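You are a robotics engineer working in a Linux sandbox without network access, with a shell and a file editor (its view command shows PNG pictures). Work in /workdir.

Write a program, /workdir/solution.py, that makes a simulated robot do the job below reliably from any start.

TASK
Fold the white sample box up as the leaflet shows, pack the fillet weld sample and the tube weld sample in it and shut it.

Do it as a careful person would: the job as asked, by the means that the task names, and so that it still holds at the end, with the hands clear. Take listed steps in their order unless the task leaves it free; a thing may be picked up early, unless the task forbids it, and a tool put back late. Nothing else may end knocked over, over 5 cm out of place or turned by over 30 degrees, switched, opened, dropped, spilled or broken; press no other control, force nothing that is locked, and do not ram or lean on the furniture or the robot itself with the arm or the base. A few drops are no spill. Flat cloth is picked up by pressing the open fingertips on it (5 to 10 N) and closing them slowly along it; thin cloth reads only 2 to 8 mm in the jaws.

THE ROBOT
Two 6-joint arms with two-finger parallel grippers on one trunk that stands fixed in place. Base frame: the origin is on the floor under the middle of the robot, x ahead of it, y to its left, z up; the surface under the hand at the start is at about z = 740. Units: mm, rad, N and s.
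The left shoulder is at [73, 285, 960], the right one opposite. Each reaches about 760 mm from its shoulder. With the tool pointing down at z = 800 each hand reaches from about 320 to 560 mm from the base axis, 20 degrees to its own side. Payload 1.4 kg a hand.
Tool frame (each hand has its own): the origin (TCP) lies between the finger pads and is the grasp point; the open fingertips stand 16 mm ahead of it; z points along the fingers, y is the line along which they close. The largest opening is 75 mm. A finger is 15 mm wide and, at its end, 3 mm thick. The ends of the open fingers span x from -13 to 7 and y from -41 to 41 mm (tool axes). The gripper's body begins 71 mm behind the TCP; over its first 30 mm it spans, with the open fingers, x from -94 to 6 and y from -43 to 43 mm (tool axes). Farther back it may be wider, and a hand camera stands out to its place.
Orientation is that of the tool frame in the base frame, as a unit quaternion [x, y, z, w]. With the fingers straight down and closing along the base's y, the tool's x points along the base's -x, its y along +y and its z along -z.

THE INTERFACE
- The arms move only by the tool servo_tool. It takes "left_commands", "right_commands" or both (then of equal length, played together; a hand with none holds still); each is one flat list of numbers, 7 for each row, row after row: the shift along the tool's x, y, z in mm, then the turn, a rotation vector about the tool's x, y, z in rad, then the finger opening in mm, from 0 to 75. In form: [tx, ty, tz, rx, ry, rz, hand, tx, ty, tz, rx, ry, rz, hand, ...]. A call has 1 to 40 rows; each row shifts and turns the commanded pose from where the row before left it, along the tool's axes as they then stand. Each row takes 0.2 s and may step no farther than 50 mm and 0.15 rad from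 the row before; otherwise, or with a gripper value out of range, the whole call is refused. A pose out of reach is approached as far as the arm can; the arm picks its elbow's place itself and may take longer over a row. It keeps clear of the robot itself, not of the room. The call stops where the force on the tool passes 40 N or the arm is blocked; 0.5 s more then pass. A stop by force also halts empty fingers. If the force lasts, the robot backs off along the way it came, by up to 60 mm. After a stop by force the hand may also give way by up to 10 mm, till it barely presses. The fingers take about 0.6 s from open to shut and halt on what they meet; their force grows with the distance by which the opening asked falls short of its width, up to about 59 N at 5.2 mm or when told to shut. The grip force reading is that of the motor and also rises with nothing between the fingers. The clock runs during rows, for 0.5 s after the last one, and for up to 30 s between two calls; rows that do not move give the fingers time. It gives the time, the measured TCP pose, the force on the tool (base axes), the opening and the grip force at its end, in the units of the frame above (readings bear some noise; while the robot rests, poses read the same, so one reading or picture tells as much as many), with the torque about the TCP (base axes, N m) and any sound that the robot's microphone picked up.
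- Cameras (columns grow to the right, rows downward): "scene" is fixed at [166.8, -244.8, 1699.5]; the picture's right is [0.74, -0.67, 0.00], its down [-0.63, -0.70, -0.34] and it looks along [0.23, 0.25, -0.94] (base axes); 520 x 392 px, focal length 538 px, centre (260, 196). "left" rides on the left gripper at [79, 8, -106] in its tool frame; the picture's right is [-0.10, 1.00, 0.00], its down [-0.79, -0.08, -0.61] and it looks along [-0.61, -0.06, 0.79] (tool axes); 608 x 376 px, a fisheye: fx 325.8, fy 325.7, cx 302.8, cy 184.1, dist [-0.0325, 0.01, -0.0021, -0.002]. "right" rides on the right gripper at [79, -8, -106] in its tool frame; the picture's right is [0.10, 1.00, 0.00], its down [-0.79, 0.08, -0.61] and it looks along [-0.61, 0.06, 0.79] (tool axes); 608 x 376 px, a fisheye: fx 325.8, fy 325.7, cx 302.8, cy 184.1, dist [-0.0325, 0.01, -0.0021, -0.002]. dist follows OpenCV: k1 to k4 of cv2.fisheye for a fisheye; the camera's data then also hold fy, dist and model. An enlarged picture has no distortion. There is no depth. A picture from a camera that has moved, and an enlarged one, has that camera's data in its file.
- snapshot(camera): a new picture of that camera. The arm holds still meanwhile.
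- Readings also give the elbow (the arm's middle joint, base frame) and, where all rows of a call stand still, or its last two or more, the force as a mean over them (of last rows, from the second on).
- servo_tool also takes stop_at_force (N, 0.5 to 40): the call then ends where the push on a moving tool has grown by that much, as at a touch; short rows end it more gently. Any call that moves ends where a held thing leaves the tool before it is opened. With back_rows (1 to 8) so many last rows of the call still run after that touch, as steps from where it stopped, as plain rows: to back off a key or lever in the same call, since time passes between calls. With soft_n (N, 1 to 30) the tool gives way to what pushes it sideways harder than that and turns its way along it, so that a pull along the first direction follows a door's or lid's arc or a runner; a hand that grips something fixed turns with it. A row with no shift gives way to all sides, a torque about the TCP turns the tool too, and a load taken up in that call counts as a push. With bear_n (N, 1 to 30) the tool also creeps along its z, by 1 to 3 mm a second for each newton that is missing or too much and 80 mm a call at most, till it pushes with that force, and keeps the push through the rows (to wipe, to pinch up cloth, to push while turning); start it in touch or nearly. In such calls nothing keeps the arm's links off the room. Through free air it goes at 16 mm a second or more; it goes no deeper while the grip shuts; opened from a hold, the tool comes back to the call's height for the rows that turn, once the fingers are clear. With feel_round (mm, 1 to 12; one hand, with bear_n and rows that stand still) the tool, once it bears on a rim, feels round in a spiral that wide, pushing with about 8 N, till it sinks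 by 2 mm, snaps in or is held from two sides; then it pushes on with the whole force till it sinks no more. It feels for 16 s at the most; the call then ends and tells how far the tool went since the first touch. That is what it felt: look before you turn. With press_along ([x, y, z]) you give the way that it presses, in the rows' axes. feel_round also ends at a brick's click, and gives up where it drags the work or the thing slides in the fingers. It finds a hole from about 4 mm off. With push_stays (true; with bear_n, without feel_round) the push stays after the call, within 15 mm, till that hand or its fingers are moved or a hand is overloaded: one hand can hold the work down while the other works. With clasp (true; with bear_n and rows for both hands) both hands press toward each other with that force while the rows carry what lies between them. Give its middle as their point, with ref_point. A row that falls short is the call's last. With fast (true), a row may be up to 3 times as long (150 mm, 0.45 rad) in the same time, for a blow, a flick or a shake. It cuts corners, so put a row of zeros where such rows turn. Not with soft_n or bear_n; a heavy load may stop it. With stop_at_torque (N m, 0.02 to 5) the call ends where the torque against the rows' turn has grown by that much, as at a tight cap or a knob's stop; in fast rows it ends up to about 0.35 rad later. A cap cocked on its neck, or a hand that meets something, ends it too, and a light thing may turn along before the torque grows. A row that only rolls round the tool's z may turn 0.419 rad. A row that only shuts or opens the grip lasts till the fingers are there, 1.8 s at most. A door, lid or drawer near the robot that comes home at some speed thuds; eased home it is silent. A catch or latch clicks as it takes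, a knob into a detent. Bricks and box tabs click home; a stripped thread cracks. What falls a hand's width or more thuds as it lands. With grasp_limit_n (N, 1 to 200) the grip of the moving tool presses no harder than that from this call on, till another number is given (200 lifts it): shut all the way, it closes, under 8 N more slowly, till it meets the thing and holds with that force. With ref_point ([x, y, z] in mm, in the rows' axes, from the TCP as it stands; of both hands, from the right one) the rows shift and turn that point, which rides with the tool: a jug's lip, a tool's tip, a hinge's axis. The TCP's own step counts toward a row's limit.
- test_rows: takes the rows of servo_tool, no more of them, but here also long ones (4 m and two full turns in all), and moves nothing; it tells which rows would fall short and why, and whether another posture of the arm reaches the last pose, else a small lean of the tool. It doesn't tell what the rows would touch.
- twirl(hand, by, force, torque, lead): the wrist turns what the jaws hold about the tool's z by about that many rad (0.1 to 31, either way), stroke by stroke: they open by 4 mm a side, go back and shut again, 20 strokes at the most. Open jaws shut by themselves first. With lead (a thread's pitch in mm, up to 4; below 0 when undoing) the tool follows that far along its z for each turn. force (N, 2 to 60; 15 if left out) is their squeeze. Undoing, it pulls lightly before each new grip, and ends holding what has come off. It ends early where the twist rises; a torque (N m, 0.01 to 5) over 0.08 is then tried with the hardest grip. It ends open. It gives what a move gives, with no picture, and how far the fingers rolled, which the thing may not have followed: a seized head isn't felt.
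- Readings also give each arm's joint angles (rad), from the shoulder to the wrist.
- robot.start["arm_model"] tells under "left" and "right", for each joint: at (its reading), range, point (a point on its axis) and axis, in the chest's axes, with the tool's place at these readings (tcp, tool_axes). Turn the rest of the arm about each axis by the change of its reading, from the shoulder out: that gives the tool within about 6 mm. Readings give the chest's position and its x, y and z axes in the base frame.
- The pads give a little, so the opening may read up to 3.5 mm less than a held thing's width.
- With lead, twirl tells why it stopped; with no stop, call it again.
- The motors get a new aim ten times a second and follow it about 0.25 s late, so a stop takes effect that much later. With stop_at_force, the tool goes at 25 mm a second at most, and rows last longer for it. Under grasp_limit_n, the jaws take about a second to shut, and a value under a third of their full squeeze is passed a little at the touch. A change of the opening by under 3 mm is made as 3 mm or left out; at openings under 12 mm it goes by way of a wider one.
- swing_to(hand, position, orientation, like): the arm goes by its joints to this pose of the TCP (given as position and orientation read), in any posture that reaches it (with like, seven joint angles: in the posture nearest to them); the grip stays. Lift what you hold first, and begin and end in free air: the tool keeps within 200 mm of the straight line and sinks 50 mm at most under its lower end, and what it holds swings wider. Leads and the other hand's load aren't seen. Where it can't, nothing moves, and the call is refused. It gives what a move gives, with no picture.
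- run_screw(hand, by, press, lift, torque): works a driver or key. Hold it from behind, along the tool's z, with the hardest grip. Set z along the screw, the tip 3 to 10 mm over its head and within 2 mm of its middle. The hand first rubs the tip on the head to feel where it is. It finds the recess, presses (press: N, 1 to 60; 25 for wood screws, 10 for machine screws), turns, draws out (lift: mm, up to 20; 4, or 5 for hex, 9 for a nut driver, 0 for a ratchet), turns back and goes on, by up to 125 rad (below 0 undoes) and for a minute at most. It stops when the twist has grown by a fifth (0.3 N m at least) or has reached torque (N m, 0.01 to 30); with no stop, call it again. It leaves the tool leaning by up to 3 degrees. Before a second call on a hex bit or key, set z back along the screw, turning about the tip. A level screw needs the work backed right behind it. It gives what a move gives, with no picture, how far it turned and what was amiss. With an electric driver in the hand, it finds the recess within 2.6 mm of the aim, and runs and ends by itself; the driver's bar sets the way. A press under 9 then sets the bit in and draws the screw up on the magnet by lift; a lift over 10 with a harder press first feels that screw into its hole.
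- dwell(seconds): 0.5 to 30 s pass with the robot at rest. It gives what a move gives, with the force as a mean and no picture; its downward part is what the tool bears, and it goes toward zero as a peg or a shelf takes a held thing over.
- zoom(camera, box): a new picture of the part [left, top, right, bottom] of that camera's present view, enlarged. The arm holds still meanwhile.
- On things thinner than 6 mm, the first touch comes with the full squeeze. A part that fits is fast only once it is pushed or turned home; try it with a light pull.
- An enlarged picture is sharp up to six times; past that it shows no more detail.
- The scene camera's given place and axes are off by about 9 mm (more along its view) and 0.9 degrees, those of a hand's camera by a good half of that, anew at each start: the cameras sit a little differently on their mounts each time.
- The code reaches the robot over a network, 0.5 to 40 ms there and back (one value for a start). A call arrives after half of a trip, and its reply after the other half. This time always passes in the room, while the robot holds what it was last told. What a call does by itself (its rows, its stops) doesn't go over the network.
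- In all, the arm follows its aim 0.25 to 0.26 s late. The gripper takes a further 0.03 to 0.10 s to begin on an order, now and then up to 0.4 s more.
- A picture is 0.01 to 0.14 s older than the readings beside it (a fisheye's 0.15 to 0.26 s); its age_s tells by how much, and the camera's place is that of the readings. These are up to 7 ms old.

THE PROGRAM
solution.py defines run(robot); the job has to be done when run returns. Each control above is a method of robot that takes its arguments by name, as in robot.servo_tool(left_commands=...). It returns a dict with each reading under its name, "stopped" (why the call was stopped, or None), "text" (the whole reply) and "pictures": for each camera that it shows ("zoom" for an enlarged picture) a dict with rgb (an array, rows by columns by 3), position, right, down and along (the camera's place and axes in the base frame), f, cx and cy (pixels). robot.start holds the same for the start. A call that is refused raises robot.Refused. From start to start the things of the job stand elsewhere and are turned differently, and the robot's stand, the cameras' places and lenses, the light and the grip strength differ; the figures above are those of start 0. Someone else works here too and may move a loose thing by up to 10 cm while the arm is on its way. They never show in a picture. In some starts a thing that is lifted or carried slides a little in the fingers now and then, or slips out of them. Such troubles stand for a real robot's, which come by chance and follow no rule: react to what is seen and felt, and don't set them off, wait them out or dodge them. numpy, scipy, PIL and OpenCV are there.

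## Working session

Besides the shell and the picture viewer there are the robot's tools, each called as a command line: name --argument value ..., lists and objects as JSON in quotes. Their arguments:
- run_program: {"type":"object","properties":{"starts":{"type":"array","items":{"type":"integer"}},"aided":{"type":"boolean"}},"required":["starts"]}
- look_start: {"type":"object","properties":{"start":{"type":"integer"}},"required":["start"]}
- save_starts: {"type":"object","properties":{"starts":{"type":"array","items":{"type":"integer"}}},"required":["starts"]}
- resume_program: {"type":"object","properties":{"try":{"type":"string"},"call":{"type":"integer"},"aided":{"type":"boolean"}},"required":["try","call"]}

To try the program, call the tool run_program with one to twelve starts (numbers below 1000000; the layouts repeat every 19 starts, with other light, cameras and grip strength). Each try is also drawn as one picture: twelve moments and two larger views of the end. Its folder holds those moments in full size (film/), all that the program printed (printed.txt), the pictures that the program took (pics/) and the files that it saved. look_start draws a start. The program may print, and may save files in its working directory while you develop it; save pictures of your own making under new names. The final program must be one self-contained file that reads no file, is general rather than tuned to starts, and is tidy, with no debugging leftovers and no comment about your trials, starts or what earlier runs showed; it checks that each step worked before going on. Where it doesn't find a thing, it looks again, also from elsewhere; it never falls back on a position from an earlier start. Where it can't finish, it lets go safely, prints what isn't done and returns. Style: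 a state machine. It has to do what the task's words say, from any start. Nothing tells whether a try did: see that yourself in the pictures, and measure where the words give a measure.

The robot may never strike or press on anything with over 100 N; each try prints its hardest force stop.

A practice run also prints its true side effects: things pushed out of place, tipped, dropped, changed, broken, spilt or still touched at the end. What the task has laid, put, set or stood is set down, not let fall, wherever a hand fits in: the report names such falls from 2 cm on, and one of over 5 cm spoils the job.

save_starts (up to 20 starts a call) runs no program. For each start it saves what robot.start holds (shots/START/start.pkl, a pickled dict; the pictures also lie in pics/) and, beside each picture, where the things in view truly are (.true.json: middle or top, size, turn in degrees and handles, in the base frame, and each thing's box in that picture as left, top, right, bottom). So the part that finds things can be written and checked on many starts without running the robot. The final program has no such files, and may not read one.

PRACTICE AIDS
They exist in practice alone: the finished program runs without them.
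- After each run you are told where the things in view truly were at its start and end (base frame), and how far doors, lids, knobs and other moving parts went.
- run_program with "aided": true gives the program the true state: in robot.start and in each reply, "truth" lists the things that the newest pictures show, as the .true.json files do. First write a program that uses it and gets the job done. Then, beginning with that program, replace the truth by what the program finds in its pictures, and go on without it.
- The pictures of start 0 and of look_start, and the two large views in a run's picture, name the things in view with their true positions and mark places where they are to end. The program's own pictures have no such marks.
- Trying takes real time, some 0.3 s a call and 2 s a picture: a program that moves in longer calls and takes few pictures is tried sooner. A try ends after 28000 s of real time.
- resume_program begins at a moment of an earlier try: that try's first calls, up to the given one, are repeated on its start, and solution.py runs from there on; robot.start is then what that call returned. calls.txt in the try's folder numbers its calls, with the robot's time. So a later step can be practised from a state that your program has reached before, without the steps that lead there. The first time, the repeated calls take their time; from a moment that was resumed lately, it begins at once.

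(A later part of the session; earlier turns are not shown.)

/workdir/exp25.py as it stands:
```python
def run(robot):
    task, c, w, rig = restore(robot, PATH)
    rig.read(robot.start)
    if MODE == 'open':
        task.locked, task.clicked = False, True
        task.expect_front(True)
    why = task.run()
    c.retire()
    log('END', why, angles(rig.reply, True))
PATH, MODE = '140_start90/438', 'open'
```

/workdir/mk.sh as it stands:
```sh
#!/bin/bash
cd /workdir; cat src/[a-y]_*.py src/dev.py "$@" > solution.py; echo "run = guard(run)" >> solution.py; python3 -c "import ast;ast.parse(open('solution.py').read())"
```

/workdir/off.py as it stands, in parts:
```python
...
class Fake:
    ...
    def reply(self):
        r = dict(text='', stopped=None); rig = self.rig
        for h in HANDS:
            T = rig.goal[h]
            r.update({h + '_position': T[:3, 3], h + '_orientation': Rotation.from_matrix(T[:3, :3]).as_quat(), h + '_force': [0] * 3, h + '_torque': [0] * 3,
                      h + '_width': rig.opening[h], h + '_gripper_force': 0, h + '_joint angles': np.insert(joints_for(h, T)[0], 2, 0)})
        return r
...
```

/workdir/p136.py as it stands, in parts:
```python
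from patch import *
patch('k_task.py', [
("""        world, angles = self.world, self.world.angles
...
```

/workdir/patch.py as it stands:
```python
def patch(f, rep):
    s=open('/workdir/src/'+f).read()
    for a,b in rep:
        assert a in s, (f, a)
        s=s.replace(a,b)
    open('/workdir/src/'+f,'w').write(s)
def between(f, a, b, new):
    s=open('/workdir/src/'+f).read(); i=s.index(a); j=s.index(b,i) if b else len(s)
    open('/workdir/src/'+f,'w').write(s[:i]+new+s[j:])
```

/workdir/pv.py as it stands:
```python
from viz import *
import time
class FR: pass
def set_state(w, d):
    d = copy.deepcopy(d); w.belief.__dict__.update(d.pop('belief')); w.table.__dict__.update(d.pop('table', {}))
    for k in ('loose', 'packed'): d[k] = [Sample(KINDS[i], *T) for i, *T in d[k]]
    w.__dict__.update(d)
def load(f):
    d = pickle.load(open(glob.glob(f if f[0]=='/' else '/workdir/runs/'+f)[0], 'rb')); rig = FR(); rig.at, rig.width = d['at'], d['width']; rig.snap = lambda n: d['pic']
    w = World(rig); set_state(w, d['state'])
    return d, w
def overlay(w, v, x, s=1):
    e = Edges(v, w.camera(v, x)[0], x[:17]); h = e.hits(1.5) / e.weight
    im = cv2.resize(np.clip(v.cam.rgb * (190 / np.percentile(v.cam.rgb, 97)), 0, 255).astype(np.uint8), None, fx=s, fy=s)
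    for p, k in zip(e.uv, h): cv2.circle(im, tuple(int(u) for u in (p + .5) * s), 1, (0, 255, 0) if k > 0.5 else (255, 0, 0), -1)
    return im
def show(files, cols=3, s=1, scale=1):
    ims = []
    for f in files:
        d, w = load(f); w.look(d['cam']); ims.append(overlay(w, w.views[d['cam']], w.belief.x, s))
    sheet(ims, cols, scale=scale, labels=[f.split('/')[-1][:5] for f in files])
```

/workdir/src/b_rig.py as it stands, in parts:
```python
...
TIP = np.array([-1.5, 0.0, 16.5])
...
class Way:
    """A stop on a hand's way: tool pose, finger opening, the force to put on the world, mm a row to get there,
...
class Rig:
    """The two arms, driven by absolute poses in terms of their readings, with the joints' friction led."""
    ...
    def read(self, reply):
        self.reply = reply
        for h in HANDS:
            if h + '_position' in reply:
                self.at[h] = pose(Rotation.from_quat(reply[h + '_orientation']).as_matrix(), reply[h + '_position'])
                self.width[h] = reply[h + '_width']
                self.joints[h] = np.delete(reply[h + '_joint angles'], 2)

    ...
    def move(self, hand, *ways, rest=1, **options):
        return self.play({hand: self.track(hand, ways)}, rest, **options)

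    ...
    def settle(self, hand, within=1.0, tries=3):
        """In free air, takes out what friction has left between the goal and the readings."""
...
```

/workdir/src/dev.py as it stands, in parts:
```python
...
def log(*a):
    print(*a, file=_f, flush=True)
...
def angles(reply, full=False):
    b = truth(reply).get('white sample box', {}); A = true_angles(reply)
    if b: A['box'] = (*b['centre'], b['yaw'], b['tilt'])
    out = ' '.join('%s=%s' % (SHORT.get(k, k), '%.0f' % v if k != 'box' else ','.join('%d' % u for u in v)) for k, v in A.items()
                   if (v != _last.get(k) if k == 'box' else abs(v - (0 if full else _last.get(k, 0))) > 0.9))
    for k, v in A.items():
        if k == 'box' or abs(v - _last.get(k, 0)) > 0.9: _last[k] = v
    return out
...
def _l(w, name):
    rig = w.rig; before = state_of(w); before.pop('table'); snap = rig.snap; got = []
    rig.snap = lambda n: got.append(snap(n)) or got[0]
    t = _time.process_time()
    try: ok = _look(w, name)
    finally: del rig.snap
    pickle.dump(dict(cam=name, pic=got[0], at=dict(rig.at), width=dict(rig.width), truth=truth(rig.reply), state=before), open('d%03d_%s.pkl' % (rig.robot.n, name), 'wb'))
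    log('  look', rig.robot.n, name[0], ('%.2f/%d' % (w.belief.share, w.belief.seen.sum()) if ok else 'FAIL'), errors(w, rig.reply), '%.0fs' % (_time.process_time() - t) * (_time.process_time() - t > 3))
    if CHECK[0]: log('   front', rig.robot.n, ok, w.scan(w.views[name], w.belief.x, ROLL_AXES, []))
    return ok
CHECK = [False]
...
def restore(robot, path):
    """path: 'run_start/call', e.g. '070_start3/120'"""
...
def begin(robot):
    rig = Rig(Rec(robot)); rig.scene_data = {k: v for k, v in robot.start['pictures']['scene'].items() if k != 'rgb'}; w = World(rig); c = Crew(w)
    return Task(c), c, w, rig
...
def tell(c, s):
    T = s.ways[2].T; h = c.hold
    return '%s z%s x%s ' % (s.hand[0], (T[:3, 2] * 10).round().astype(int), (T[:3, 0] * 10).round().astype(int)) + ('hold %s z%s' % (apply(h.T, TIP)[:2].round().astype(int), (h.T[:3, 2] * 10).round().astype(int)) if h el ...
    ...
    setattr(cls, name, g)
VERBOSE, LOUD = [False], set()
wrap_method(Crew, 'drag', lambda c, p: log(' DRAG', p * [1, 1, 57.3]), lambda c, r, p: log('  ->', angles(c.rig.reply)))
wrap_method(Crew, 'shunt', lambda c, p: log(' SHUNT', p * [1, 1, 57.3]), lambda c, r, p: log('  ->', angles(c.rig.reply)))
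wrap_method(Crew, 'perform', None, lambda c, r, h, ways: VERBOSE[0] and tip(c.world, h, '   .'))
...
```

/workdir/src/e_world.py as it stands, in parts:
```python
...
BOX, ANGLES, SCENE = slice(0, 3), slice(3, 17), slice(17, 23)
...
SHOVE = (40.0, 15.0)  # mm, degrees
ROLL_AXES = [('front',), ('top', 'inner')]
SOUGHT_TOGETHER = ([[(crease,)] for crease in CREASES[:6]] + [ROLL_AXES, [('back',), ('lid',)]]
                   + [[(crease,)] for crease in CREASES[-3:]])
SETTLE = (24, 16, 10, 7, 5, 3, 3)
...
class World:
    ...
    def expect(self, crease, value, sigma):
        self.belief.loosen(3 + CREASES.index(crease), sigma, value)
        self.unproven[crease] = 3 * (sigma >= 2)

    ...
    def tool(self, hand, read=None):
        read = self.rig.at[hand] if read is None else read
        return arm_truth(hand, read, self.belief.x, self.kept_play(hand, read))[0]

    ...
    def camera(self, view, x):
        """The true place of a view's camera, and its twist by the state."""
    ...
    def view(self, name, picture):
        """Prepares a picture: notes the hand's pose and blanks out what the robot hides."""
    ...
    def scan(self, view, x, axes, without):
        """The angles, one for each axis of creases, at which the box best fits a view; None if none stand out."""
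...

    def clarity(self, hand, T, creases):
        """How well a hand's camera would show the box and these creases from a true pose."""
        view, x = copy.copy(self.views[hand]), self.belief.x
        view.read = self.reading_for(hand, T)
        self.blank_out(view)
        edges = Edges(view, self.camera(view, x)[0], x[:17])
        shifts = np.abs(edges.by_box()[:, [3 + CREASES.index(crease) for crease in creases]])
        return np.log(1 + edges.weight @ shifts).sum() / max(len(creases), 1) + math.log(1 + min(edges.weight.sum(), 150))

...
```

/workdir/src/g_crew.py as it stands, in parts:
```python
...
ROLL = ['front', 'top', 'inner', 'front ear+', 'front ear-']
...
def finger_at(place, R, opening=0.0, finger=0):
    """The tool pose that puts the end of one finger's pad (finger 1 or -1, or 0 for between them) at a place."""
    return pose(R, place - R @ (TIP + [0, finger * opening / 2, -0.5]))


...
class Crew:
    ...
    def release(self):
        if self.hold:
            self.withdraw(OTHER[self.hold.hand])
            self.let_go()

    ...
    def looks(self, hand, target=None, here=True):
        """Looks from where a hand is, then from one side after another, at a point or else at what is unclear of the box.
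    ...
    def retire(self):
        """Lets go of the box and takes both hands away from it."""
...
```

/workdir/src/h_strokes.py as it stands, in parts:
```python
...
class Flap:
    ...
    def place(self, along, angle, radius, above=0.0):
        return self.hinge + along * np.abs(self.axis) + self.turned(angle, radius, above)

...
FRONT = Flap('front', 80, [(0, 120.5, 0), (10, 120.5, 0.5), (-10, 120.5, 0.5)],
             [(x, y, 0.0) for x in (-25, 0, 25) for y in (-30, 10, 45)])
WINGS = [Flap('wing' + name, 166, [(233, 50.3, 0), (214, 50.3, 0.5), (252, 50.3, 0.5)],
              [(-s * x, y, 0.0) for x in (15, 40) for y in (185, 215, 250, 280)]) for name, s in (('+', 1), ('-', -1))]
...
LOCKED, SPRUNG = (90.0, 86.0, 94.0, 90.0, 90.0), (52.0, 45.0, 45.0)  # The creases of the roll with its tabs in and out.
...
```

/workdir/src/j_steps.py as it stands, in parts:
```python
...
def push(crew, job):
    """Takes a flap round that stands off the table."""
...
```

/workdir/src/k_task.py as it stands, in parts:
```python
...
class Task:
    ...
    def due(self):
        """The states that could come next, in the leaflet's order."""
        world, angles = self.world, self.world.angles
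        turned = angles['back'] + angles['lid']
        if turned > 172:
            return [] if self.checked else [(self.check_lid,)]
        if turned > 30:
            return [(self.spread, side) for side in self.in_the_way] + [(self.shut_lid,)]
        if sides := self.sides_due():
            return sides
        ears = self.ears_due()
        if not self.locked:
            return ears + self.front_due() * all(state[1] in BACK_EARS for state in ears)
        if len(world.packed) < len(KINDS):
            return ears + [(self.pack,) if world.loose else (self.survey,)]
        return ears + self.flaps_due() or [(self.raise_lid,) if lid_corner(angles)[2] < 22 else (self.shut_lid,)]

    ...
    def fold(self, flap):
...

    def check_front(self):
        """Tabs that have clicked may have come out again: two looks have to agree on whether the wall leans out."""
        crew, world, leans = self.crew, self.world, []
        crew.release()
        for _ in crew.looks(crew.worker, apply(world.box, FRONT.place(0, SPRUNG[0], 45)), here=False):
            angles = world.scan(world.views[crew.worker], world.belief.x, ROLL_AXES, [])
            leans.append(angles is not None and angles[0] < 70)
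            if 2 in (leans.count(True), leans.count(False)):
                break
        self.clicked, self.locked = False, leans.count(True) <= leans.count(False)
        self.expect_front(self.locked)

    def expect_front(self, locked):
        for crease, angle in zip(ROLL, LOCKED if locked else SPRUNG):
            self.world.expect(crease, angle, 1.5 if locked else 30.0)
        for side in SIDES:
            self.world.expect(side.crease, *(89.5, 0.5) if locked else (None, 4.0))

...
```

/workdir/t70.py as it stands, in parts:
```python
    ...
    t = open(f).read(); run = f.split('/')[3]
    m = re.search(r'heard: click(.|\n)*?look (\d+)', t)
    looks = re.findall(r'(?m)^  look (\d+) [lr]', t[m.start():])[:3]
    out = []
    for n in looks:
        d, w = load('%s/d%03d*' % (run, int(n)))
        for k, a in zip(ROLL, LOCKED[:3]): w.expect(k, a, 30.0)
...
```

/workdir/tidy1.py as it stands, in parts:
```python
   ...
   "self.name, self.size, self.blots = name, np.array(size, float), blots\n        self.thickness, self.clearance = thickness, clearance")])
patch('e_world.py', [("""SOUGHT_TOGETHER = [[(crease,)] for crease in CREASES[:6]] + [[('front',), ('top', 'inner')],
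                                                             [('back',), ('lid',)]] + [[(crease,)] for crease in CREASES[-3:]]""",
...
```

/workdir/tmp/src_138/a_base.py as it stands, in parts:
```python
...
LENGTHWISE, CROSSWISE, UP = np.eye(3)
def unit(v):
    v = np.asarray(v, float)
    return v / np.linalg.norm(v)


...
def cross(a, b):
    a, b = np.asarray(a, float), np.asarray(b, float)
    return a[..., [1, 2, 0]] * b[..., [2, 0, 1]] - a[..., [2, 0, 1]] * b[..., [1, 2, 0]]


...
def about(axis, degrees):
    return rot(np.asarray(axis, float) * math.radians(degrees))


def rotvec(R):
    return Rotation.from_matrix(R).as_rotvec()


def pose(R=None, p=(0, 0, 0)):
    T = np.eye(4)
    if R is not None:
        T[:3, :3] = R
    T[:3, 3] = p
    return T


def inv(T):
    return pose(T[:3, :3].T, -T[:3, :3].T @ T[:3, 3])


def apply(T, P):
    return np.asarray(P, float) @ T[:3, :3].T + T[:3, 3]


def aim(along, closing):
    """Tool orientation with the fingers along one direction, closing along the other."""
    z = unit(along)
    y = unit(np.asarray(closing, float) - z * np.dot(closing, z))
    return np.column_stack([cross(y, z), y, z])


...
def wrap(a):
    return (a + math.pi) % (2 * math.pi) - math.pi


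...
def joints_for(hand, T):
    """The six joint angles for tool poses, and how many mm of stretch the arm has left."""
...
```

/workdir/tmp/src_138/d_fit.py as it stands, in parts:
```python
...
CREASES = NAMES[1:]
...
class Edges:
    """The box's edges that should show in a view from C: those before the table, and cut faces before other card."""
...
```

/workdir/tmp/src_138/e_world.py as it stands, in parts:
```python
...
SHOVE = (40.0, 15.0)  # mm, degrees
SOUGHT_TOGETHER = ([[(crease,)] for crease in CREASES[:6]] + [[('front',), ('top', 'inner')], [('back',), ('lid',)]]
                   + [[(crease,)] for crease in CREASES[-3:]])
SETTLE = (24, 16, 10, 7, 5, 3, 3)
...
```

View /workdir/tmp/a.png

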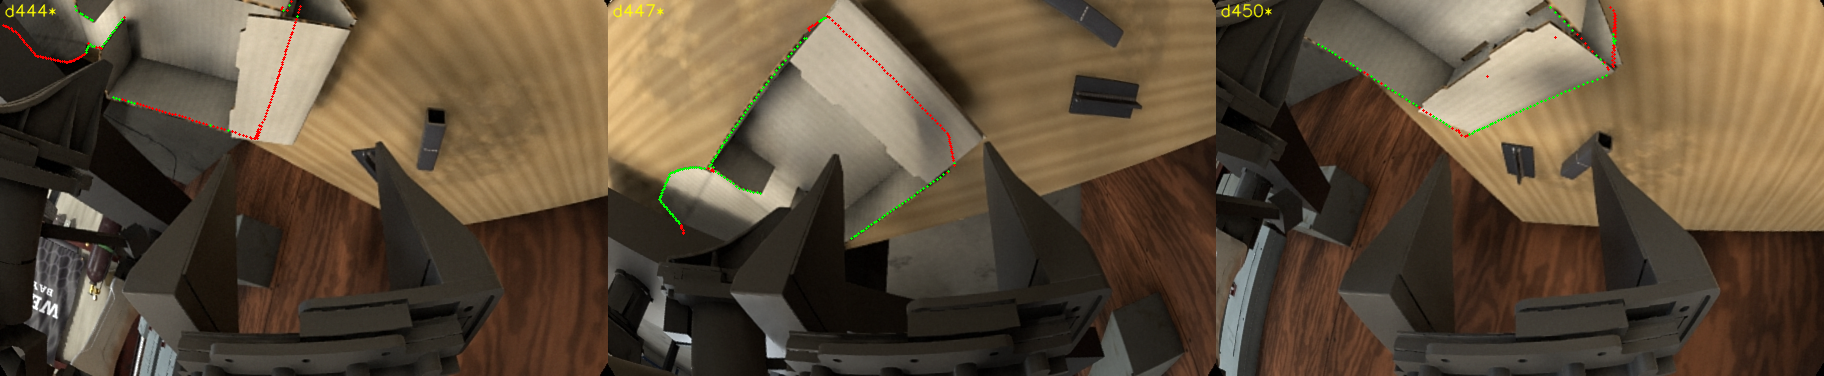

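```bash
cd /workdir && cat > t72.py <<'EOF'
from pv import *
import re, sys
from multiprocessing import Pool
def test(w, view, x):
    C, other = w.camera(view, x)[0], x[:17].copy()
    other[[3 + CREASES.index(k) for k in ROLL[:3]]] = SPRUNG
    disc = np.ones((15, 15))
    strip = (cv2.erode(Edges(view, C, other).card, disc) > cv2.dilate(Edges(view, C, x[:17]).card, disc)) & (view.usable > 0)
    return strip.sum(), ((view.pale > 0.2) & (view.light > -0.9))[strip].mean() if strip.any() else 0
def one(f):
    t = open(f).read(); run = f.split('/')[3]
    m = list(re.finditer(r'heard: click', t))
    rest = t[m[-1].start() if m else 0:].split('shut_lid')[0]
    out = []
    for n in re.findall(r'(?m)^  look (\d+) [lr]', rest):
        d, w = load('%s/d%03d*' % (run, int(n)))
        for k, a in zip(ROLL, LOCKED): w.expect(k, a, 1.5)
        target = apply(w.box, FRONT.place(0, 52, 45))
        T = w.tool(d['cam']); p = apply(inv(T), target)
        if np.linalg.norm(p - [0, 0, 125]) > 130: continue
        a, s = test(w, w.view(d['cam'], d['pic']), w.belief.x)
        if a > 300: out.append('%s:%d/%.2f' % (n, a, s))
    return run + ' ' + ' '.join(out)
with Pool(2) as p:
    for r in p.imap(one, sorted(glob.glob('/workdir/runs/13[569]_start*/log.txt') + glob.glob('/workdir/runs/14[03]_start*/log.txt'))): print(r, flush=True)
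EOF
time python3 t72.py
```

```text
135_start72 595:7325/0.21 598:6690/0.00 601:8847/0.00 630:8700/0.00 635:8114/0.00 670:8604/0.00 675:8243/0.00 747:1350/0.00
135_start73 378:7893/0.01 384:7938/0.00 387:5987/0.01 390:4714/0.00 411:9464/0.00 416:9587/0.00 452:9569/0.00 457:9742/0.00 543:4450/0.00
135_start74 406:3582/0.00 435:4358/0.00 560:3641/0.00
135_start75 444:1528/0.00 447:4810/0.00 450:539/0.00 471:4324/0.00 598:3990/0.00
135_start76 402:8680/0.00 405:8340/0.00 408:8236/0.00 411:4465/0.00 414:2188/0.00 443:10351/0.00 448:10443/0.00 580:5035/0.00
135_start77 445:7356/0.00 448:7003/0.00 451:6055/0.00 495:8887/0.00 500:8914/0.00 611:4157/0.00
135_start78 386:7075/0.00 389:6495/0.00 392:4537/0.00 395:7699/0.00 398:3612/0.00 468:9353/0.00 473:9265/0.00 562:4047/0.00
135_start79 456:2960/0.03 459:2322/0.05 462:6114/0.00 493:8620/0.00 498:9171/0.00 534:9013/0.00 539:9046/0.00 612:1252/0.00
135_start80 428:5674/0.00 431:5566/0.00 434:5500/0.00 465:11109/0.00 470:11291/0.00 541:11252/0.00 546:11054/0.00 635:1785/0.00
135_start81 392:6757/0.00 395:6365/0.01 398:6494/0.00 427:9169/0.00 432:9542/0.00 470:9557/0.00 475:9597/0.00 568:669/0.00
136_start82 446:4134/0.00 449:4617/0.00 452:3602/0.00 476:3151/0.00 479:2590/0.00
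136_start83 496:7735/0.05 500:6810/0.05 503:5383/0.37 506:3242/0.00 509:2548/0.00 539:8938/0.01 544:9009/0.00
136_start84 427:1555/0.00 430:4447/0.00 433:2513/0.00 466:5685/0.11 469:1888/0.27 472:6982/0.00 475:8751/0.00 480:9170/0.00
136_start85 616:7434/0.00 620:7307/0.00 623:3111/0.00 643:8766/0.00 648:8570/0.00 684:8535/0.00 689:8578/0.00 765:3931/0.00
136_start86 429:6615/0.11 433:6020/0.00 458:8944/0.00 463:9006/0.00 497:8805/0.00 502:9067/0.00 576:4215/0.00
136_start87 396:7759/0.12 400:7383/0.00 403:4790/0.00 430:8944/0.00 435:8880/0.00 473:8843/0.00 478:8868/0.00 552:4462/0.00
136_start88 384:1503/0.00 387:4514/0.00 390:4539/0.00 405:5778/0.00 414:596/0.00 420:5141/0.00 444:2607/0.00 450:4628/0.00 575:4268/0.00
136_start89 456:7218/0.00 460:6731/0.00 463:8638/0.01 466:8411/0.00 469:2376/0.00 494:8290/0.00 499:8461/0.00 536:8355/0.00 541:8486/0.00 616:368/0.00
136_start90 710:526/0.78
136_start91 442:7989/0.00 446:7401/0.00 467:9846/0.00 472:9729/0.00 508:9650/0.00 513:9697/0.00 587:4366/0.00
139_start90 445:4880/0.00 448:3093/0.00
140_start90 435:5285/0.00 438:5250/0.00 459:432/1.00 477:758/1.00 694:586/0.73
143_start90 444:4318/0.91 447:1763/1.00 450:3161/0.98 476:3668/0.93 479:5503/0.99 500:1985/0.80 712:570/0.67
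real	0m2.513s
user	0m3.885s
sys	0m0.550s
```

```bash
cd /workdir && python3 - <<'EOF'
from patch import *
between('k_task.py', '    def check_front(self):', '    def expect_front(', '''    def check_front(self):
        """Tabs that have clicked may spring out once the box is let go: two looks have to agree on whether the wall leans out."""
        crew, world, leans = self.crew, self.world, []
        crew.release()
        belief = world.belief
        for _ in crew.looks(crew.worker, apply(world.box, FRONT.place(0, SPRUNG[0], 45)), here=False):
            world.belief = belief  # A fit would slide the whole box to suit a wall that leans.
            leans.append(world.sticks_out(crew.worker, dict(zip(ROLL, SPRUNG))))
            if 2 in (leans.count(True), leans.count(False)):
                break
        self.clicked, self.locked = False, leans.count(True) <= leans.count(False)
        self.expect_front(self.locked)

''')
patch('e_world.py', [("""ROLL_AXES = [('front',), ('top', 'inner')]
SOUGHT_TOGETHER = ([[(crease,)] for crease in CREASES[:6]] + [ROLL_AXES, [('back',), ('lid',)]]
""", """SOUGHT_TOGETHER = ([[(crease,)] for crease in CREASES[:6]] + [[('front',), ('top', 'inner')], [('back',), ('lid',)]]
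"""), ("""    def clarity(self, hand, T, creases):
""", '''    def sticks_out(self, name, angles):
        """Whether a camera's last picture shows card where there would be some only at other angles; None if it cannot tell."""
        view, x, margin = self.views[name], self.belief.x, np.ones((15, 15))
        C, other = self.camera(view, x)[0], np.array([*x[BOX], *{**self.angles, **angles}.values()])
        strip = view.usable * cv2.erode(Edges(view, C, other).card, margin) > cv2.dilate(Edges(view, C, x[:17]).card, margin)
        return bool(np.mean(((view.pale > 0.2) & (view.light > -0.9))[strip]) > 0.55) if strip.sum() > 600 else None

    def clarity(self, hand, T, creases):
''')])
patch('dev.py', [("""    if CHECK[0]: log('   front', rig.robot.n, ok, w.scan(w.views[name], w.belief.x, ROLL_AXES, []))
""", ""), ("VERBOSE, LOUD = [False], set()\n", "VERBOSE, LOUD = [False], set()\nwrap_method(World, 'sticks_out', None, lambda w, r, *a: log('   leans', r))\n")])
EOF
grep -n '.\{131,\}' src/[a-y]_*.py | grep -v dev.py; ./mk.sh exp25.py
```

```text
(no output)
```

resume_program --try "140_start90" --call 438 --aided true

```text
start 90: the program ran to its end; ended at 1533 s after 382 calls; force stops 0; side effects: none; picture: runs/144_start90/film.png
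truly, at the start (base frame, mm): white sample box middle [320.0, 123.0, 741.0], turned 47.0 degrees; fillet weld sample middle [470.0, -144.0, 749.0], turned 115.0 degrees; white sample box inside top [319.0, 124.0, 743.0], turned 47.0 degrees; tube weld sample middle [522.0, -62.0, 751.0], turned 93.0 degrees; white sample box back wall middle [239.0, 198.0, 741.0], turned to -0.0 degrees (shut 90.0, open 0.0); white sample box right side middle [392.0, 200.0, 741.0], turned to -0.0 degrees (shut 90.0, open 0.0); white sample box right back ear middle [313.0, 273.0, 741.0], turned to 0.0 degrees (shut 90.0, open 0.0); white sample box left side middle [249.0, 45.0, 741.0], turned to -0.0 degrees (shut 90.0, open 0.0); white sample box left back ear middle [170.0, 119.0, 741.0], turned to 0.0 degrees (shut 90.0, open 0.0); white sample box front wall middle [402.0, 48.0, 741.0], turned to -0.0 degrees (shut 90.0, open 0.0); white sample box lid middle [162.0, 270.0, 741.0], turned to 0.0 degrees (shut 90.0, open 0.0); white sample box right front ear middle [471.0, 127.0, 741.0], turned to -0.0 degrees (shut 90.0, open 0.0); white sample box wall top middle [425.0, 26.0, 741.0], turned to -0.0 degrees (shut 90.0, open 0.0); white sample box left front ear middle [328.0, -28.0, 741.0], turned to -0.0 degrees (shut 90.0, open 0.0); white sample box right lid wing middle [223.0, 342.0, 741.0], turned to 0.0 degrees (shut 90.0, open 0.0); white sample box left lid wing middle [95.0, 203.0, 741.0], turned to 0.0 degrees (shut 90.0, open 0.0)
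truly, at the end (base frame, mm): leaflet middle [454.0, 464.0, 873.0], turned -56.0 degrees; white sample box left side middle [418.0, -103.0, 771.0], turned to 91.3 degrees (shut 90.0, open 0.0); white sample box left lid wing middle [420.0, -97.0, 774.0], turned to 89.6 degrees (shut 90.0, open 0.0); white sample box wall top middle [517.0, -150.0, 800.0], turned to 88.1 degrees (shut 90.0, open 0.0); white sample box front wall middle [518.0, -153.0, 771.0], turned to 89.5 degrees (shut 90.0, open 0.0); white sample box inner wall middle [515.0, -147.0, 771.0], turned to 91.2 degrees (shut 90.0, open 0.0); white sample box lid flap middle [514.0, -142.0, 769.0], turned to 85.3 degrees (shut 90.0, open 0.0); white sample box lid middle [487.0, -70.0, 796.0], turned to 94.5 degrees (shut 90.0, open 0.0); white sample box back wall middle [461.0, 1.0, 771.0], turned to 88.0 degrees (shut 90.0, open 0.0); white sample box right side middle [561.0, -50.0, 771.0], turned to 90.8 degrees (shut 90.0, open 0.0); small ball finial middle [-3.0, 591.0, 760.0], turned -45.0 degrees; large ball finial middle [-52.0, 542.0, 766.0], turned -45.0 degrees
truly, parts that move: white sample box back wall turns from 90 (shut) to 0 (open) degrees: -0 at the start, -0.3 to 90.5 on the way, 88 at the end; white sample box right side turns from 90 (shut) to 0 (open) degrees: -0 at the start, -0 to 91.1 on the way, 90.8 at the end; white sample box right back ear turns from 90 (shut) to 0 (open) degrees: 0 at the start, 0 to 93.7 on the way, 90 at the end; white sample box left side turns from 90 (shut) to 0 (open) degrees: -0 at the start, -0 to 91.3 on the way, 91.3 at the end; white sample box left back ear turns from 90 (shut) to 0 (open) degrees: 0 at the start, 0 to 93.4 on the way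, 90.1 at the end; white sample box front wall turns from 90 (shut) to 0 (open) degrees: -0 at the start, -0 to 90.5 on the way, 89.5 at the end; white sample box lid turns from 90 (shut) to 0 (open) degrees: 0 at the start, -0.1 to 94.5 on the way, 94.5 at the end; white sample box right front ear turns from 90 (shut) to 0 (open) degrees: -0 at the start, -0 to 91.7 on the way, 89.6 at the end
```

```bash
cd /workdir; sed -n '1,/STATE.*pack/p' runs/144_start90/log.txt | cut -c1-200;  grep -v '  look\|   \. \|   & ' runs/144_start90/log.txt | sed -n '/STATE.*pack/,$p' | cut -c1-180
```

```text
STATE 438 t0 cpu0 check_front
  look 444 l FAIL err [-8  0  1] F+38 T+36 I+28 
   leans True
  look 447 l 0.63/181 err [-7 -1  0] F+38 T+36 I+28 
   leans True
  = S+=91 S-=89 be+=94 be-=93 fe+=90 F=52 T=50 I=66 box=314,88,742,66,0 | est S+=90 S-=90 be+=94 be-=94 fe+=90 fe-=90 F=52 T=45 I=45
  look 448 l 0.91/181 err [-6  0  1] F+3 T? I? 
  look 451 l 0.87/159 err [-6  1  1] F+3 T? I? 
  look 454 l 0.80/119 err [-6  1  1] F+3 T? I? 
  look 457 l 0.81/93 err [-6  1  1] F+3 T+5 I-6 
  look   spot  tub/tub [-9  7] 0 | loose 2
  = fe-=88 | est F=55 T=55 I=59
STATE 457 t856 cpu3 roll_front
   ?? call 458 left hand would fall short: row 3, 4, 5, 6, 7, 8, 9, 10, 11, 12, 13 (row 3: the arm would meet the other arm; short by 27.0 mm and 0.017 rad; another posture of the arm reaches the last
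  look 463 r 0.79/245 err [-6  1  1] T+4 I-6 
  look 468 l 0.87/91 err [-6  1  1] T+4 I-6 
 job 469 l z[-4  2 -9] x[-9 -1  4] hold [-35  15] z[  2  -3 -10] 
   !! call 479 servo_tool None :: heard: click, click
STATE 483 t900 cpu5 check_front
  look 489 l 0.72/138 err [-6  2  1] I+3 
   leans False
  look 492 l 0.77/136 err [-5  1  1] I+3 
   leans False
  = fe-=90 F=90 T=88 I=91 box=313,88,742,66,0 | est F=90 T=86 I=94
STATE 492 t918 cpu6 pack
STATE 492 t918 cpu6 pack
STATE 512 t953 cpu9 pack
STATE 530 t982 cpu12 fold wing+
 SHUNT [ 450. -140.   30.]
  -> box=454,-140,741,31,0
 job 547 l z[ -2   0 -10] x[ 2 10  0] hold [-40 250] z[ 0  5 -8] 
   touch 3.4 off [ 8 -1  1]
   crept [-2 -2  2]
   under: [-1  0  0] w+=12 box=454,-140,742,31,0 | rise 5 [-3 -2  3] w+=91 
   top [-1 -1  0]  w+=172 box=454,-140,741,31,0
  = w+=90 box=454,-140,742,31,0 | est w+=90
STATE 567 t1053 cpu23 fold wing-
 SHUNT [ 478.8 -154.8   24. ]
  -> box=480,-157,741,25,0
 SHUNT [ 500. -175.   15.]
  -> S-=90 box=501,-175,741,16,0
 job 597 r z[  2   0 -10] x[ -2 -10   0] hold [ 40 280] z[ 0 -5 -8] 
   touch 3.2 off [-10   0   1]
   crept [1 2 2]
   !! call 608 servo_tool stopped in row 3 (right hand): the arm was blocked (hand on something outside); the commanded pose is now the measured one :: stopped in row 3 (right hand
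 TROUBLE 608 the right hand was stopped at its work: stopped in row 3 (right hand): the arm was blocked (hand on something outside); the commanded pose is now the measured one
  = box=501,-174,741,17,0 | est 
STATE 616 t1159 cpu57 fold wing-
 job 625 r z[  2   0 -10] x[ -2 -10   0] hold [ 40 280] z[ 0 -5 -8] 
   touch 3.9 off [-9  2  1]
   crept [1 3 3]
   !! call 637 servo_tool stopped in row 3 (right hand): the arm was blocked (hand on something outside); the commanded pose is now the measured one :: stopped in row 3 (right hand
 TROUBLE 637 the right hand was stopped at its work: stopped in row 3 (right hand): the arm was blocked (hand on something outside); the commanded pose is now the measured one
  =  | est 
STATE 645 t1212 cpu74 fold wing-
 SHUNT [ 525.6 -193.6   25.4]
  -> S-=89 box=533,-188,741,25,0
 SHUNT [ 557.  -207.1   33.7]
  -> box=565,-203,741,34,0
 job 674 r z[  2   0 -10] x[ 2 10  0] hold [ 15 280] z[-5 -3 -8] 
   touch 4.2 off [-6 -1  1]
   crept [ 0 -1  2]
   under: [ 0  0 -2] w-=9 box=565,-203,742,34,0 | rise 5 [7 2 9] w-=98 
   top [ 8 -1  1]  w-=172 box=565,-203,741,34,0
  = w-=90 box=565,-203,742,34,0 | est w-=90
STATE 694 t1319 cpu112 fold flap
 job 708 l z[  0  -2 -10] x[-10  -2   0] hold [  0 180] z[  3   2 -10] 
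   touch 4.1 off [-1  9  1]
   crept [0 1 3]
   under: [ 0  0 -1] fl=11 | rise 5 [-1 -5  4] fl=94 
   top [  0 -12  -1]  fl=142
  = fl=73 | est fl=73
STATE 732 t1372 cpu115 raise_lid
 SHUNT [ 475. -105.   30.]
  -> S-=90 box=488,-109,741,29,0
 job 752 l z[ 0 -5 -9] x[-10   0   0] hold [  0 -78] z[ 3  5 -8] 
   touch 1.2 off [ 0 13  1]
   crept [4 0 3]
   under: [1 0 1] F=90 L=3 fl=75 | rise 0 [1 0 1]  
   top [-1 -1 -5]  L=28
  = B=6 L=8 fl=73 | est B=15 L=-3
STATE 768 t1437 cpu120 shut_lid
 SHUNT [482.7 -69.4  20.9]
  -> S-=91 F=90 box=489,-77,741,20,0
 job 788 l z[ 5 -5 -7] x[-9 -3 -4] hold [-25 -78] z[ 3  5 -8] 
  = be+=90 be-=90 B=88 L=94 fl=85 box=489,-76,741,20,0 | est B=93 L=86 w+=88 fl=88
STATE 812 t1522 cpu126 check_lid
END None S+=91 S-=91 F=90 T=88 I=91 B=88 L=94 w+=90 w-=90 fl=85
```

```bash
cd /workdir && cat > exp27.py <<'EOF'
def run(robot):
    task, c, w, rig = restore(robot, '144_start90/616')
    rig.read(robot.start)
    play, lose = Rig.play, Rig.lose_track
    def tellme(tag, h):
        d = inv(rig.at[h]) @ rig.cmd[h]
        q, qc = joints_for(h, rig.at[h])[0], joints_for(h, rig.cmd[h])[0]
        log('   ', tag, rig.robot.n, h[0], 'off %.0f mm %.3f rad' % (np.linalg.norm(d[:3, 3]), np.linalg.norm(rotvec(d[:3, :3]))), np.degrees(wrap(qc - q)), 'q', np.degrees(q).round(), 'push', rig.push[h], 'F', rig.reply.get(h + '_force'))
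    def p(self, tracks, *a, **k):
        r = play(self, tracks, *a, **k)
        for h in tracks: 
            if np.linalg.norm(rig.push[h]) > 3: tellme('.', h)
        return r
    def l(self, h):
        tellme('LOSE', h); lose(self, h)
    Rig.play, Rig.lose_track = p, l
    try: task.fold(WINGS[1])
    except Trouble: pass
EOF
./mk.sh exp27.py
```

```text
(no output)
```

resume_program --try "144_start90" --call 616 --aided true

```text
start 90: the program ran to its end; ended at 1202 s after 22 calls; force stops 0; side effects: sample box lid is still touched; picture: runs/145_start90/film.png
truly, at the start (base frame, mm): white sample box middle [320.0, 123.0, 741.0], turned 47.0 degrees; fillet weld sample middle [470.0, -144.0, 749.0], turned 115.0 degrees; white sample box inside top [319.0, 124.0, 743.0], turned 47.0 degrees; tube weld sample middle [522.0, -62.0, 751.0], turned 93.0 degrees; white sample box back wall middle [239.0, 198.0, 741.0], turned to -0.0 degrees (shut 90.0, open 0.0); white sample box right side middle [392.0, 200.0, 741.0], turned to -0.0 degrees (shut 90.0, open 0.0); white sample box right back ear middle [313.0, 273.0, 741.0], turned to 0.0 degrees (shut 90.0, open 0.0); white sample box left side middle [249.0, 45.0, 741.0], turned to -0.0 degrees (shut 90.0, open 0.0); white sample box left back ear middle [170.0, 119.0, 741.0], turned to 0.0 degrees (shut 90.0, open 0.0); white sample box front wall middle [402.0, 48.0, 741.0], turned to -0.0 degrees (shut 90.0, open 0.0); white sample box lid middle [162.0, 270.0, 741.0], turned to 0.0 degrees (shut 90.0, open 0.0); white sample box right front ear middle [471.0, 127.0, 741.0], turned to -0.0 degrees (shut 90.0, open 0.0); white sample box wall top middle [425.0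, 26.0, 741.0], turned to -0.0 degrees (shut 90.0, open 0.0); white sample box left front ear middle [328.0, -28.0, 741.0], turned to -0.0 degrees (shut 90.0, open 0.0); white sample box right lid wing middle [223.0, 342.0, 741.0], turned to 0.0 degrees (shut 90.0, open 0.0); white sample box left lid wing middle [95.0, 203.0, 741.0], turned to 0.0 degrees (shut 90.0, open 0.0)
truly, at the end (base frame, mm): white sample box middle [501.0, -174.0, 741.0], turned 17.0 degrees; white sample box inside top [501.0, -173.0, 743.0], turned 17.0 degrees; tube weld sample middle [523.0, -155.0, 754.0], turned 109.0 degrees; white sample box left lid wing middle [348.0, 9.0, 742.0], turned to -0.1 degrees (shut 90.0, open 0.0); white sample box lid flap middle [411.0, 129.0, 742.0], turned to 0.1 degrees (shut 90.0, open 0.0); white sample box right lid wing middle [507.0, 57.0, 764.0], turned to 90.3 degrees (shut 90.0, open 0.0); white sample box lid middle [440.0, 33.0, 742.0], turned to -0.0 degrees (shut 90.0, open 0.0); white sample box back wall middle [470.0, -68.0, 742.0], turned to 0.0 degrees (shut 90.0, open 0.0); white sample box left back ear middle [434.0, -115.0, 770.0], turned to 93.3 degrees (shut 90.0, open 0.0); white sample box right back ear middle [524.0, -88.0, 770.0], turned to 93.6 degrees (shut 90.0, open 0.0); white sample box left side middle [428.0, -196.0, 771.0], turned to 90.1 degrees (shut 90.0, open 0.0); white sample box right side middle [574.0, -153.0, 771.0], turned to 90.8 degrees (shut 90.0, open 0.0); white sample box left front ear middle [478.0, -263.0, 770.0], turned to 89.6 degrees (shut 90.0, open 0.0); white sample box inner wall middle [522.0, -246.0, 771.0], turned to 91.0 degrees (shut 90.0, open 0.0); white sample box wall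 top middle [523.0, -250.0, 800.0], turned to 88.3 degrees (shut 90.0, open 0.0); leaflet middle [454.0, 464.0, 873.0], turned -56.0 degrees
truly, parts that move: white sample box back wall turns from 90 (shut) to 0 (open) degrees: -0 at the start, -0.3 to -0 on the way, 0 at the end; white sample box right side turns from 90 (shut) to 0 (open) degrees: -0 at the start, -0 to 91.1 on the way, 90.8 at the end; white sample box right back ear turns from 90 (shut) to 0 (open) degrees: 0 at the start, 0 to 93.7 on the way, 93.6 at the end; white sample box left side turns from 90 (shut) to 0 (open) degrees: -0 at the start, -0 to 90.1 on the way, 90.1 at the end; white sample box left back ear turns from 90 (shut) to 0 (open) degrees: 0 at the start, 0 to 93.4 on the way, 93.3 at the end; white sample box front wall turns from 90 (shut) to 0 (open) degrees: -0 at the start, -0 to 90.5 on the way, 89.5 at the end; white sample box lid turns from 90 (shut) to 0 (open) degrees: 0 at the start, -0.1 to 0.2 on the way, -0 at the end; white sample box right front ear turns from 90 (shut) to 0 (open) degrees: -0 at the start, -0 to -0 on the way, -0 at the end
```

```bash
cd /workdir; grep -v ' l off' runs/145_start90/log.txt | cut -c1-220; grep ' l off' runs/145_start90/log.txt | tail -3 | cut -c1-220
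```

```text
STATE 616 t0 cpu0 fold wing-
  look 619 l 0.88/199 err [-6  3  0] T-4 
  look 624 r 0.99/102 err [-5  3  0] T-4 I+3 
 job 625 r z[  2   0 -10] x[ -2 -10   0] hold [ 40 280] z[ 0 -5 -8] 
    LOSE 626 r off 11 mm 0.042 rad [ 0.6  0.4 -0.5  2.4 -0.9  0.9] q [ 57.  44.  95.  29.  96. -42.] push [0. 0. 0.] F [-2.0, -3.0, 1.2]
    . 630 r off 13 mm 0.025 rad [ 0.3  1.9 -0.4 -0.1 -0.2  0.8] q [ 59.  47.  91.  36.  96. -40.] push [ 0.  0. -4.] F [-2.1, -2.7, 4.5]
   touch 3.7 off [-9  1  1]
    . 632 r off 11 mm 0.043 rad [-0.  -0.  -0.3 -1.9  1.1 -0.1] q [ 58.  47.  90.  34.  98. -40.] push [ 2.9  0.9 -0.7] F [-1.9, -1.0, 0.2]
   crept [1 2 3]
    . 633 r off 12 mm 0.037 rad [-0.8  0.6 -0.1 -2.7  0.3 -0.6] q [ 58.  49.  88.  37.  97. -41.] push [ 2.4  0.7 -2.5] F [-4.7, -3.5, 3.2]
    . 634 r off 41 mm 0.148 rad [-1.5  0.1 -1.1 -7.   3.  -1.3] q [ 58.  49.  88.  37.  97. -42.] push [ 6.3  1.9 -2. ] F [-7.9, -4.0, 2.3]
    . 635 r off 53 mm 0.192 rad [-1.6 -2.  -0.4 -8.1  2.9 -1.6] q [ 55.  42.  99.  24.  91. -45.] push [6.3 1.9 0. ] F [-3.1, 0.9, -1.1]
    . 636 r off 69 mm 0.240 rad [-1.4 -2.4 -1.1 -9.5  3.2 -1.5] q [ 52.  36. 110.  11.  82. -48.] push [6.3 1.9 2.6] F [-3.6, 2.1, -3.3]
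    . 637 r off 67 mm 0.228 rad [-1.3 -0.6 -2.4 -9.   3.5 -2. ] q [ 51.  37. 109.  14.  76. -60.] push [6.3 1.9 2.6] F [-10.8, -6.2, -1.0]
   !! call 638 servo_tool stopped in row 3 (right hand): the arm was blocked (hand on something outside); the commanded pose is now the measured one :: stopped in row 3 (right hand): the arm was blocked (hand on somethin
    LOSE 638 r off 85 mm 0.302 rad [ -1.2  -2.7  -1.5 -11.5   5.9  -1.7] q [ 51.  36. 109.  15.  76. -59.] push [7.2 2.2 1.7] F [-0.4, -0.2, 0.0]
 TROUBLE 638 the right hand was stopped at its work: stopped in row 3 (right hand): the arm was blocked (hand on something outside); the commanded pose is now the measured one
    . 636 l off 100 mm 0.322 rad [ 0.5  5.4  3.9  8.7  6.1 -1.9] q [ 17.  45. 101.  16.  65.   7.] push [ -4.4  -1.3 -23. ] F [6.0, 0.8, 18.2]
    . 637 l off 100 mm 0.323 rad [ 0.5  5.5  3.8  9.   5.9 -2.1] q [ 17.  44. 101.  16.  65.   7.] push [ -4.4  -1.3 -23. ] F [6.6, 0.9, 17.3]
    LOSE 638 l off 111 mm 0.362 rad [ 0.9  5.8  4.2 10.3  6.6 -2.1] q [ 16.  44. 101.  15.  64.   7.] push [ -5.1  -1.5 -23. ] F [0.7, 0.2, 1.8]
```

```bash
cd /workdir && cat > exp28.py <<'EOF'
def run(robot):
    global MOST_OFFSET
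    MOST_OFFSET = 400
    task, c, w, rig = begin(robot)
    h = 'right'
    R = aim(-UP, CROSSWISE)
    top = pose(R, (330, -290, 830))
    out = unit(np.array([330 - 60, 10, 0.]))
    side = cross(UP, out)
    for name, lean, d, down in (('in', 0, -out, 14), ('out', 0, out, 14), ('side', 0, side, 14), ('diag', 0, unit(side - out), 16), ('leaned', 35, -UP, 5)):
        Rr = about(side, lean) @ R
        rig.move(h, Way(pose(Rr, (330, -290, 830)), 0.0), rest=2); rig.settle(h)
        rig.move(h, Way(finger_at(np.array([330, -290, 742.]), Rr), 0.0, -4 * UP, 8), rest=2)
        a = rig.at[h].copy()
        rig.move(h, Way(a, 0.0, -down * UP), rest=2)
        last = None
        for f in np.arange(5, 30, 0.5):
            cmd = None
            stop = rig.move(h, Way(a, 0.0, -down * UP + f * d), rest=2)
            if stop: 
                log(name, 'STOP', f, stop[:70]); break
            dd = inv(rig.at[h]) @ rig.cmd[h]
            q, qc = joints_for(h, rig.at[h])[0], joints_for(h, rig.cmd[h])[0]
            last = '%s f %.1f off %.0f mm %.3f rad %s slid %.0f' % (name, f, np.linalg.norm(dd[:3, 3]), np.linalg.norm(rotvec(dd[:3, :3])), np.degrees(wrap(qc - q)), np.linalg.norm(apply(a, TIP) - apply(rig.at[h], TIP)))
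            if np.linalg.norm(apply(a, TIP) - apply(rig.at[h], TIP)) > 30: break
        log(last)
        rig.move(h, Way(rig.at[h], 0.0), Way(pose(p=80 * UP) @ rig.at[h], 0.0), rest=2)
EOF
./mk.sh exp28.py
```

```text
(no output)
```

run_program --starts '[0]' --aided true

```text
start 0: the program ran to its end; ended at 245 s after 199 calls; force stops 1, the hardest at 54 N; side effects: none; picture: runs/146_start0/film.png
truly, at the start (base frame, mm): white sample box middle [299.0, 5.0, 741.0], turned 30.0 degrees; fillet weld sample middle [330.0, -248.0, 749.0], turned 37.0 degrees; white sample box inside top [298.0, 6.0, 743.0], turned 30.0 degrees; tube weld sample middle [493.0, -227.0, 751.0], turned -8.0 degrees; white sample box back wall middle [244.0, 101.0, 741.0], turned to -0.0 degrees (shut 90.0, open 0.0); white sample box left side middle [207.0, -48.0, 741.0], turned to -0.0 degrees (shut 90.0, open 0.0); white sample box right side middle [390.0, 57.0, 741.0], turned to -0.0 degrees (shut 90.0, open 0.0); white sample box left back ear middle [154.0, 46.0, 741.0], turned to 0.0 degrees (shut 90.0, open 0.0); white sample box front wall middle [354.0, -92.0, 741.0], turned to -0.0 degrees (shut 90.0, open 0.0); white sample box right back ear middle [337.0, 150.0, 741.0], turned to 0.0 degrees (shut 90.0, open 0.0); white sample box left front ear middle [261.0, -141.0, 741.0], turned to -0.0 degrees (shut 90.0, open 0.0); white sample box wall top middle [370.0, -120.0, 741.0], turned to -0.0 degrees (shut 90.0, open 0.0); white sample box right front ear middle [444.0, -36.0, 741.0], turned to -0.0 degrees (shut 90.0, open 0.0); white sample box lid middle [191.0, 192.0, 741.0], turned to -0.0 degrees (shut 90.0, open 0.0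); white sample box inner wall middle [386.0, -147.0, 741.0], turned to -0.0 degrees (shut 90.0, open 0.0); white sample box left lid wing middle [108.0, 148.0, 741.0], turned to 0.0 degrees (shut 90.0, open 0.0)
truly, at the end (base frame, mm): white sample box middle [299.0, 30.0, 742.0], turned 33.0 degrees; fillet weld sample middle [327.0, -198.0, 749.0], turned -2.0 degrees; white sample box inside top [298.0, 31.0, 743.0], turned 33.0 degrees; tube weld sample middle [493.0, -227.0, 751.0], turned -8.0 degrees; white sample box inner wall middle [393.0, -118.0, 742.0], turned to -0.0 degrees (shut 90.0, open 0.0); white sample box left front ear middle [268.0, -118.0, 742.0], turned to 0.0 degrees (shut 90.0, open 0.0); white sample box wall top middle [376.0, -91.0, 742.0], turned to -0.0 degrees (shut 90.0, open 0.0); white sample box left side middle [210.0, -27.0, 742.0], turned to 0.0 degrees (shut 90.0, open 0.0); white sample box front wall middle [358.0, -64.0, 742.0], turned to 0.0 degrees (shut 90.0, open 0.0); white sample box back wall middle [239.0, 123.0, 741.0], turned to -0.0 degrees (shut 90.0, open 0.0); white sample box left back ear middle [152.0, 64.0, 742.0], turned to 0.0 degrees (shut 90.0, open 0.0); white sample box right side middle [388.0, 87.0, 742.0], turned to 0.0 degrees (shut 90.0, open 0.0); white sample box right back ear middle [330.0, 177.0, 742.0], turned to 0.0 degrees (shut 90.0, open 0.0); white sample box right front ear middle [446.0, -4.0, 742.0], turned to 0.0 degrees (shut 90.0, open 0.0); white sample box lid middle [182.0, 212.0, 741.0], turned to 0.0 degrees (shut 90.0, open 0.0); white sample box left lid wing middle [101.0, 164.0, 741.0], turned to 0.0 degrees (shut 90.0, open 0.0)
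truly, parts that move: white sample box back wall turns from 90 (shut) to 0 (open) degrees: -0 at the start, -0 to -0 on the way, -0 at the end; white sample box left side turns from 90 (shut) to 0 (open) degrees: -0 at the start, -0 to -0 on the way, 0 at the end; white sample box right side turns from 90 (shut) to 0 (open) degrees: -0 at the start, -0 to -0 on the way, 0 at the end; white sample box left back ear turns from 90 (shut) to 0 (open) degrees: 0 at the start, 0 to 0 on the way, 0 at the end; white sample box front wall turns from 90 (shut) to 0 (open) degrees: -0 at the start, -0 to -0 on the way, 0 at the end; white sample box right back ear turns from 90 (shut) to 0 (open) degrees: 0 at the start, 0 to 0 on the way, 0 at the end; white sample box left front ear turns from 90 (shut) to 0 (open) degrees: -0 at the start, -0 to -0 on the way, 0 at the end; white sample box wall top turns from 90 (shut) to 0 (open) degrees: -0 at the start, -0 to -0 on the way, -0 at the end
```

```bash
cd /workdir && grep -v '!! call' runs/146_start0/log.txt | cut -c1-200
```

```text
in STOP 17.5 stopped in row 3 (right hand): the arm was blocked (hand on something 
in f 17.0 off 138 mm 0.541 rad [-0.1  5.6  6.4 19.   0.   0. ] slid 15
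out STOP 17.0 stopped in row 3 (right hand): the arm was blocked (hand on something 
out f 16.5 off 142 mm 0.528 rad [ -0.2   0.8  -3.8 -27.2  -0.3   0.5] slid 6
side f 22.0 off 40 mm 0.158 rad [ 2.5  2.   1.8 -2.1 -8.8  2.1] slid 55
diag STOP 24.0 stopped in row 3 (right hand): the force on the tool passed its limit 
diag f 23.5 off 139 mm 0.554 rad [  3.1   5.4   6.9  17.  -11.9   2.8] slid 27
leaned STOP 25.5 stopped in row 3 (right hand): the arm was blocked (hand on something 
leaned f 25.0 off 122 mm 0.416 rad [  0.1   5.    0.1 -28.9   0.1   0.4] slid 6
Traceback (most recent call last):
  File "solution.py", line 3019, in run
    try: f(robot)
         ~^^^^^^^
  File "solution.py", line 3125, in run
    rig.move(h, Way(rig.at[h], 0.0), Way(pose(p=80 * UP) @ rig.at[h], 0.0), rest=2)
    ~~~~~~~~^^^^^^^^^^^^^^^^^^^^^^^^^^^^^^^^^^^^^^^^^^^^^^^^^^^^^^^^^^^^^^^^^^^^^^^
  File "solution.py", line 311, in move
    return self.play({hand: self.track(hand, ways)}, rest, **options)
           ~~~~~~~~~^^^^^^^^^^^^^^^^^^^^^^^^^^^^^^^^^^^^^^^^^^^^^^^^^
  File "solution.py", line 253, in play
    raise Trouble(f'the {h} hand cannot reach')
<run_path>.Trouble: the right hand cannot reach
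```

```bash
cd /workdir && cat > exp25.py <<'EOF'
def run(robot):
    task, c, w, rig = restore(robot, '136_start85/360')
    rig.read(robot.start)
    due = task.next_state
    task.next_state = lambda: None if task.locked else due()
    why = task.run()
    c.retire()
    log('END', why, angles(rig.reply, True))
EOF
./mk.sh exp25.py
```

```text
(no output)
```

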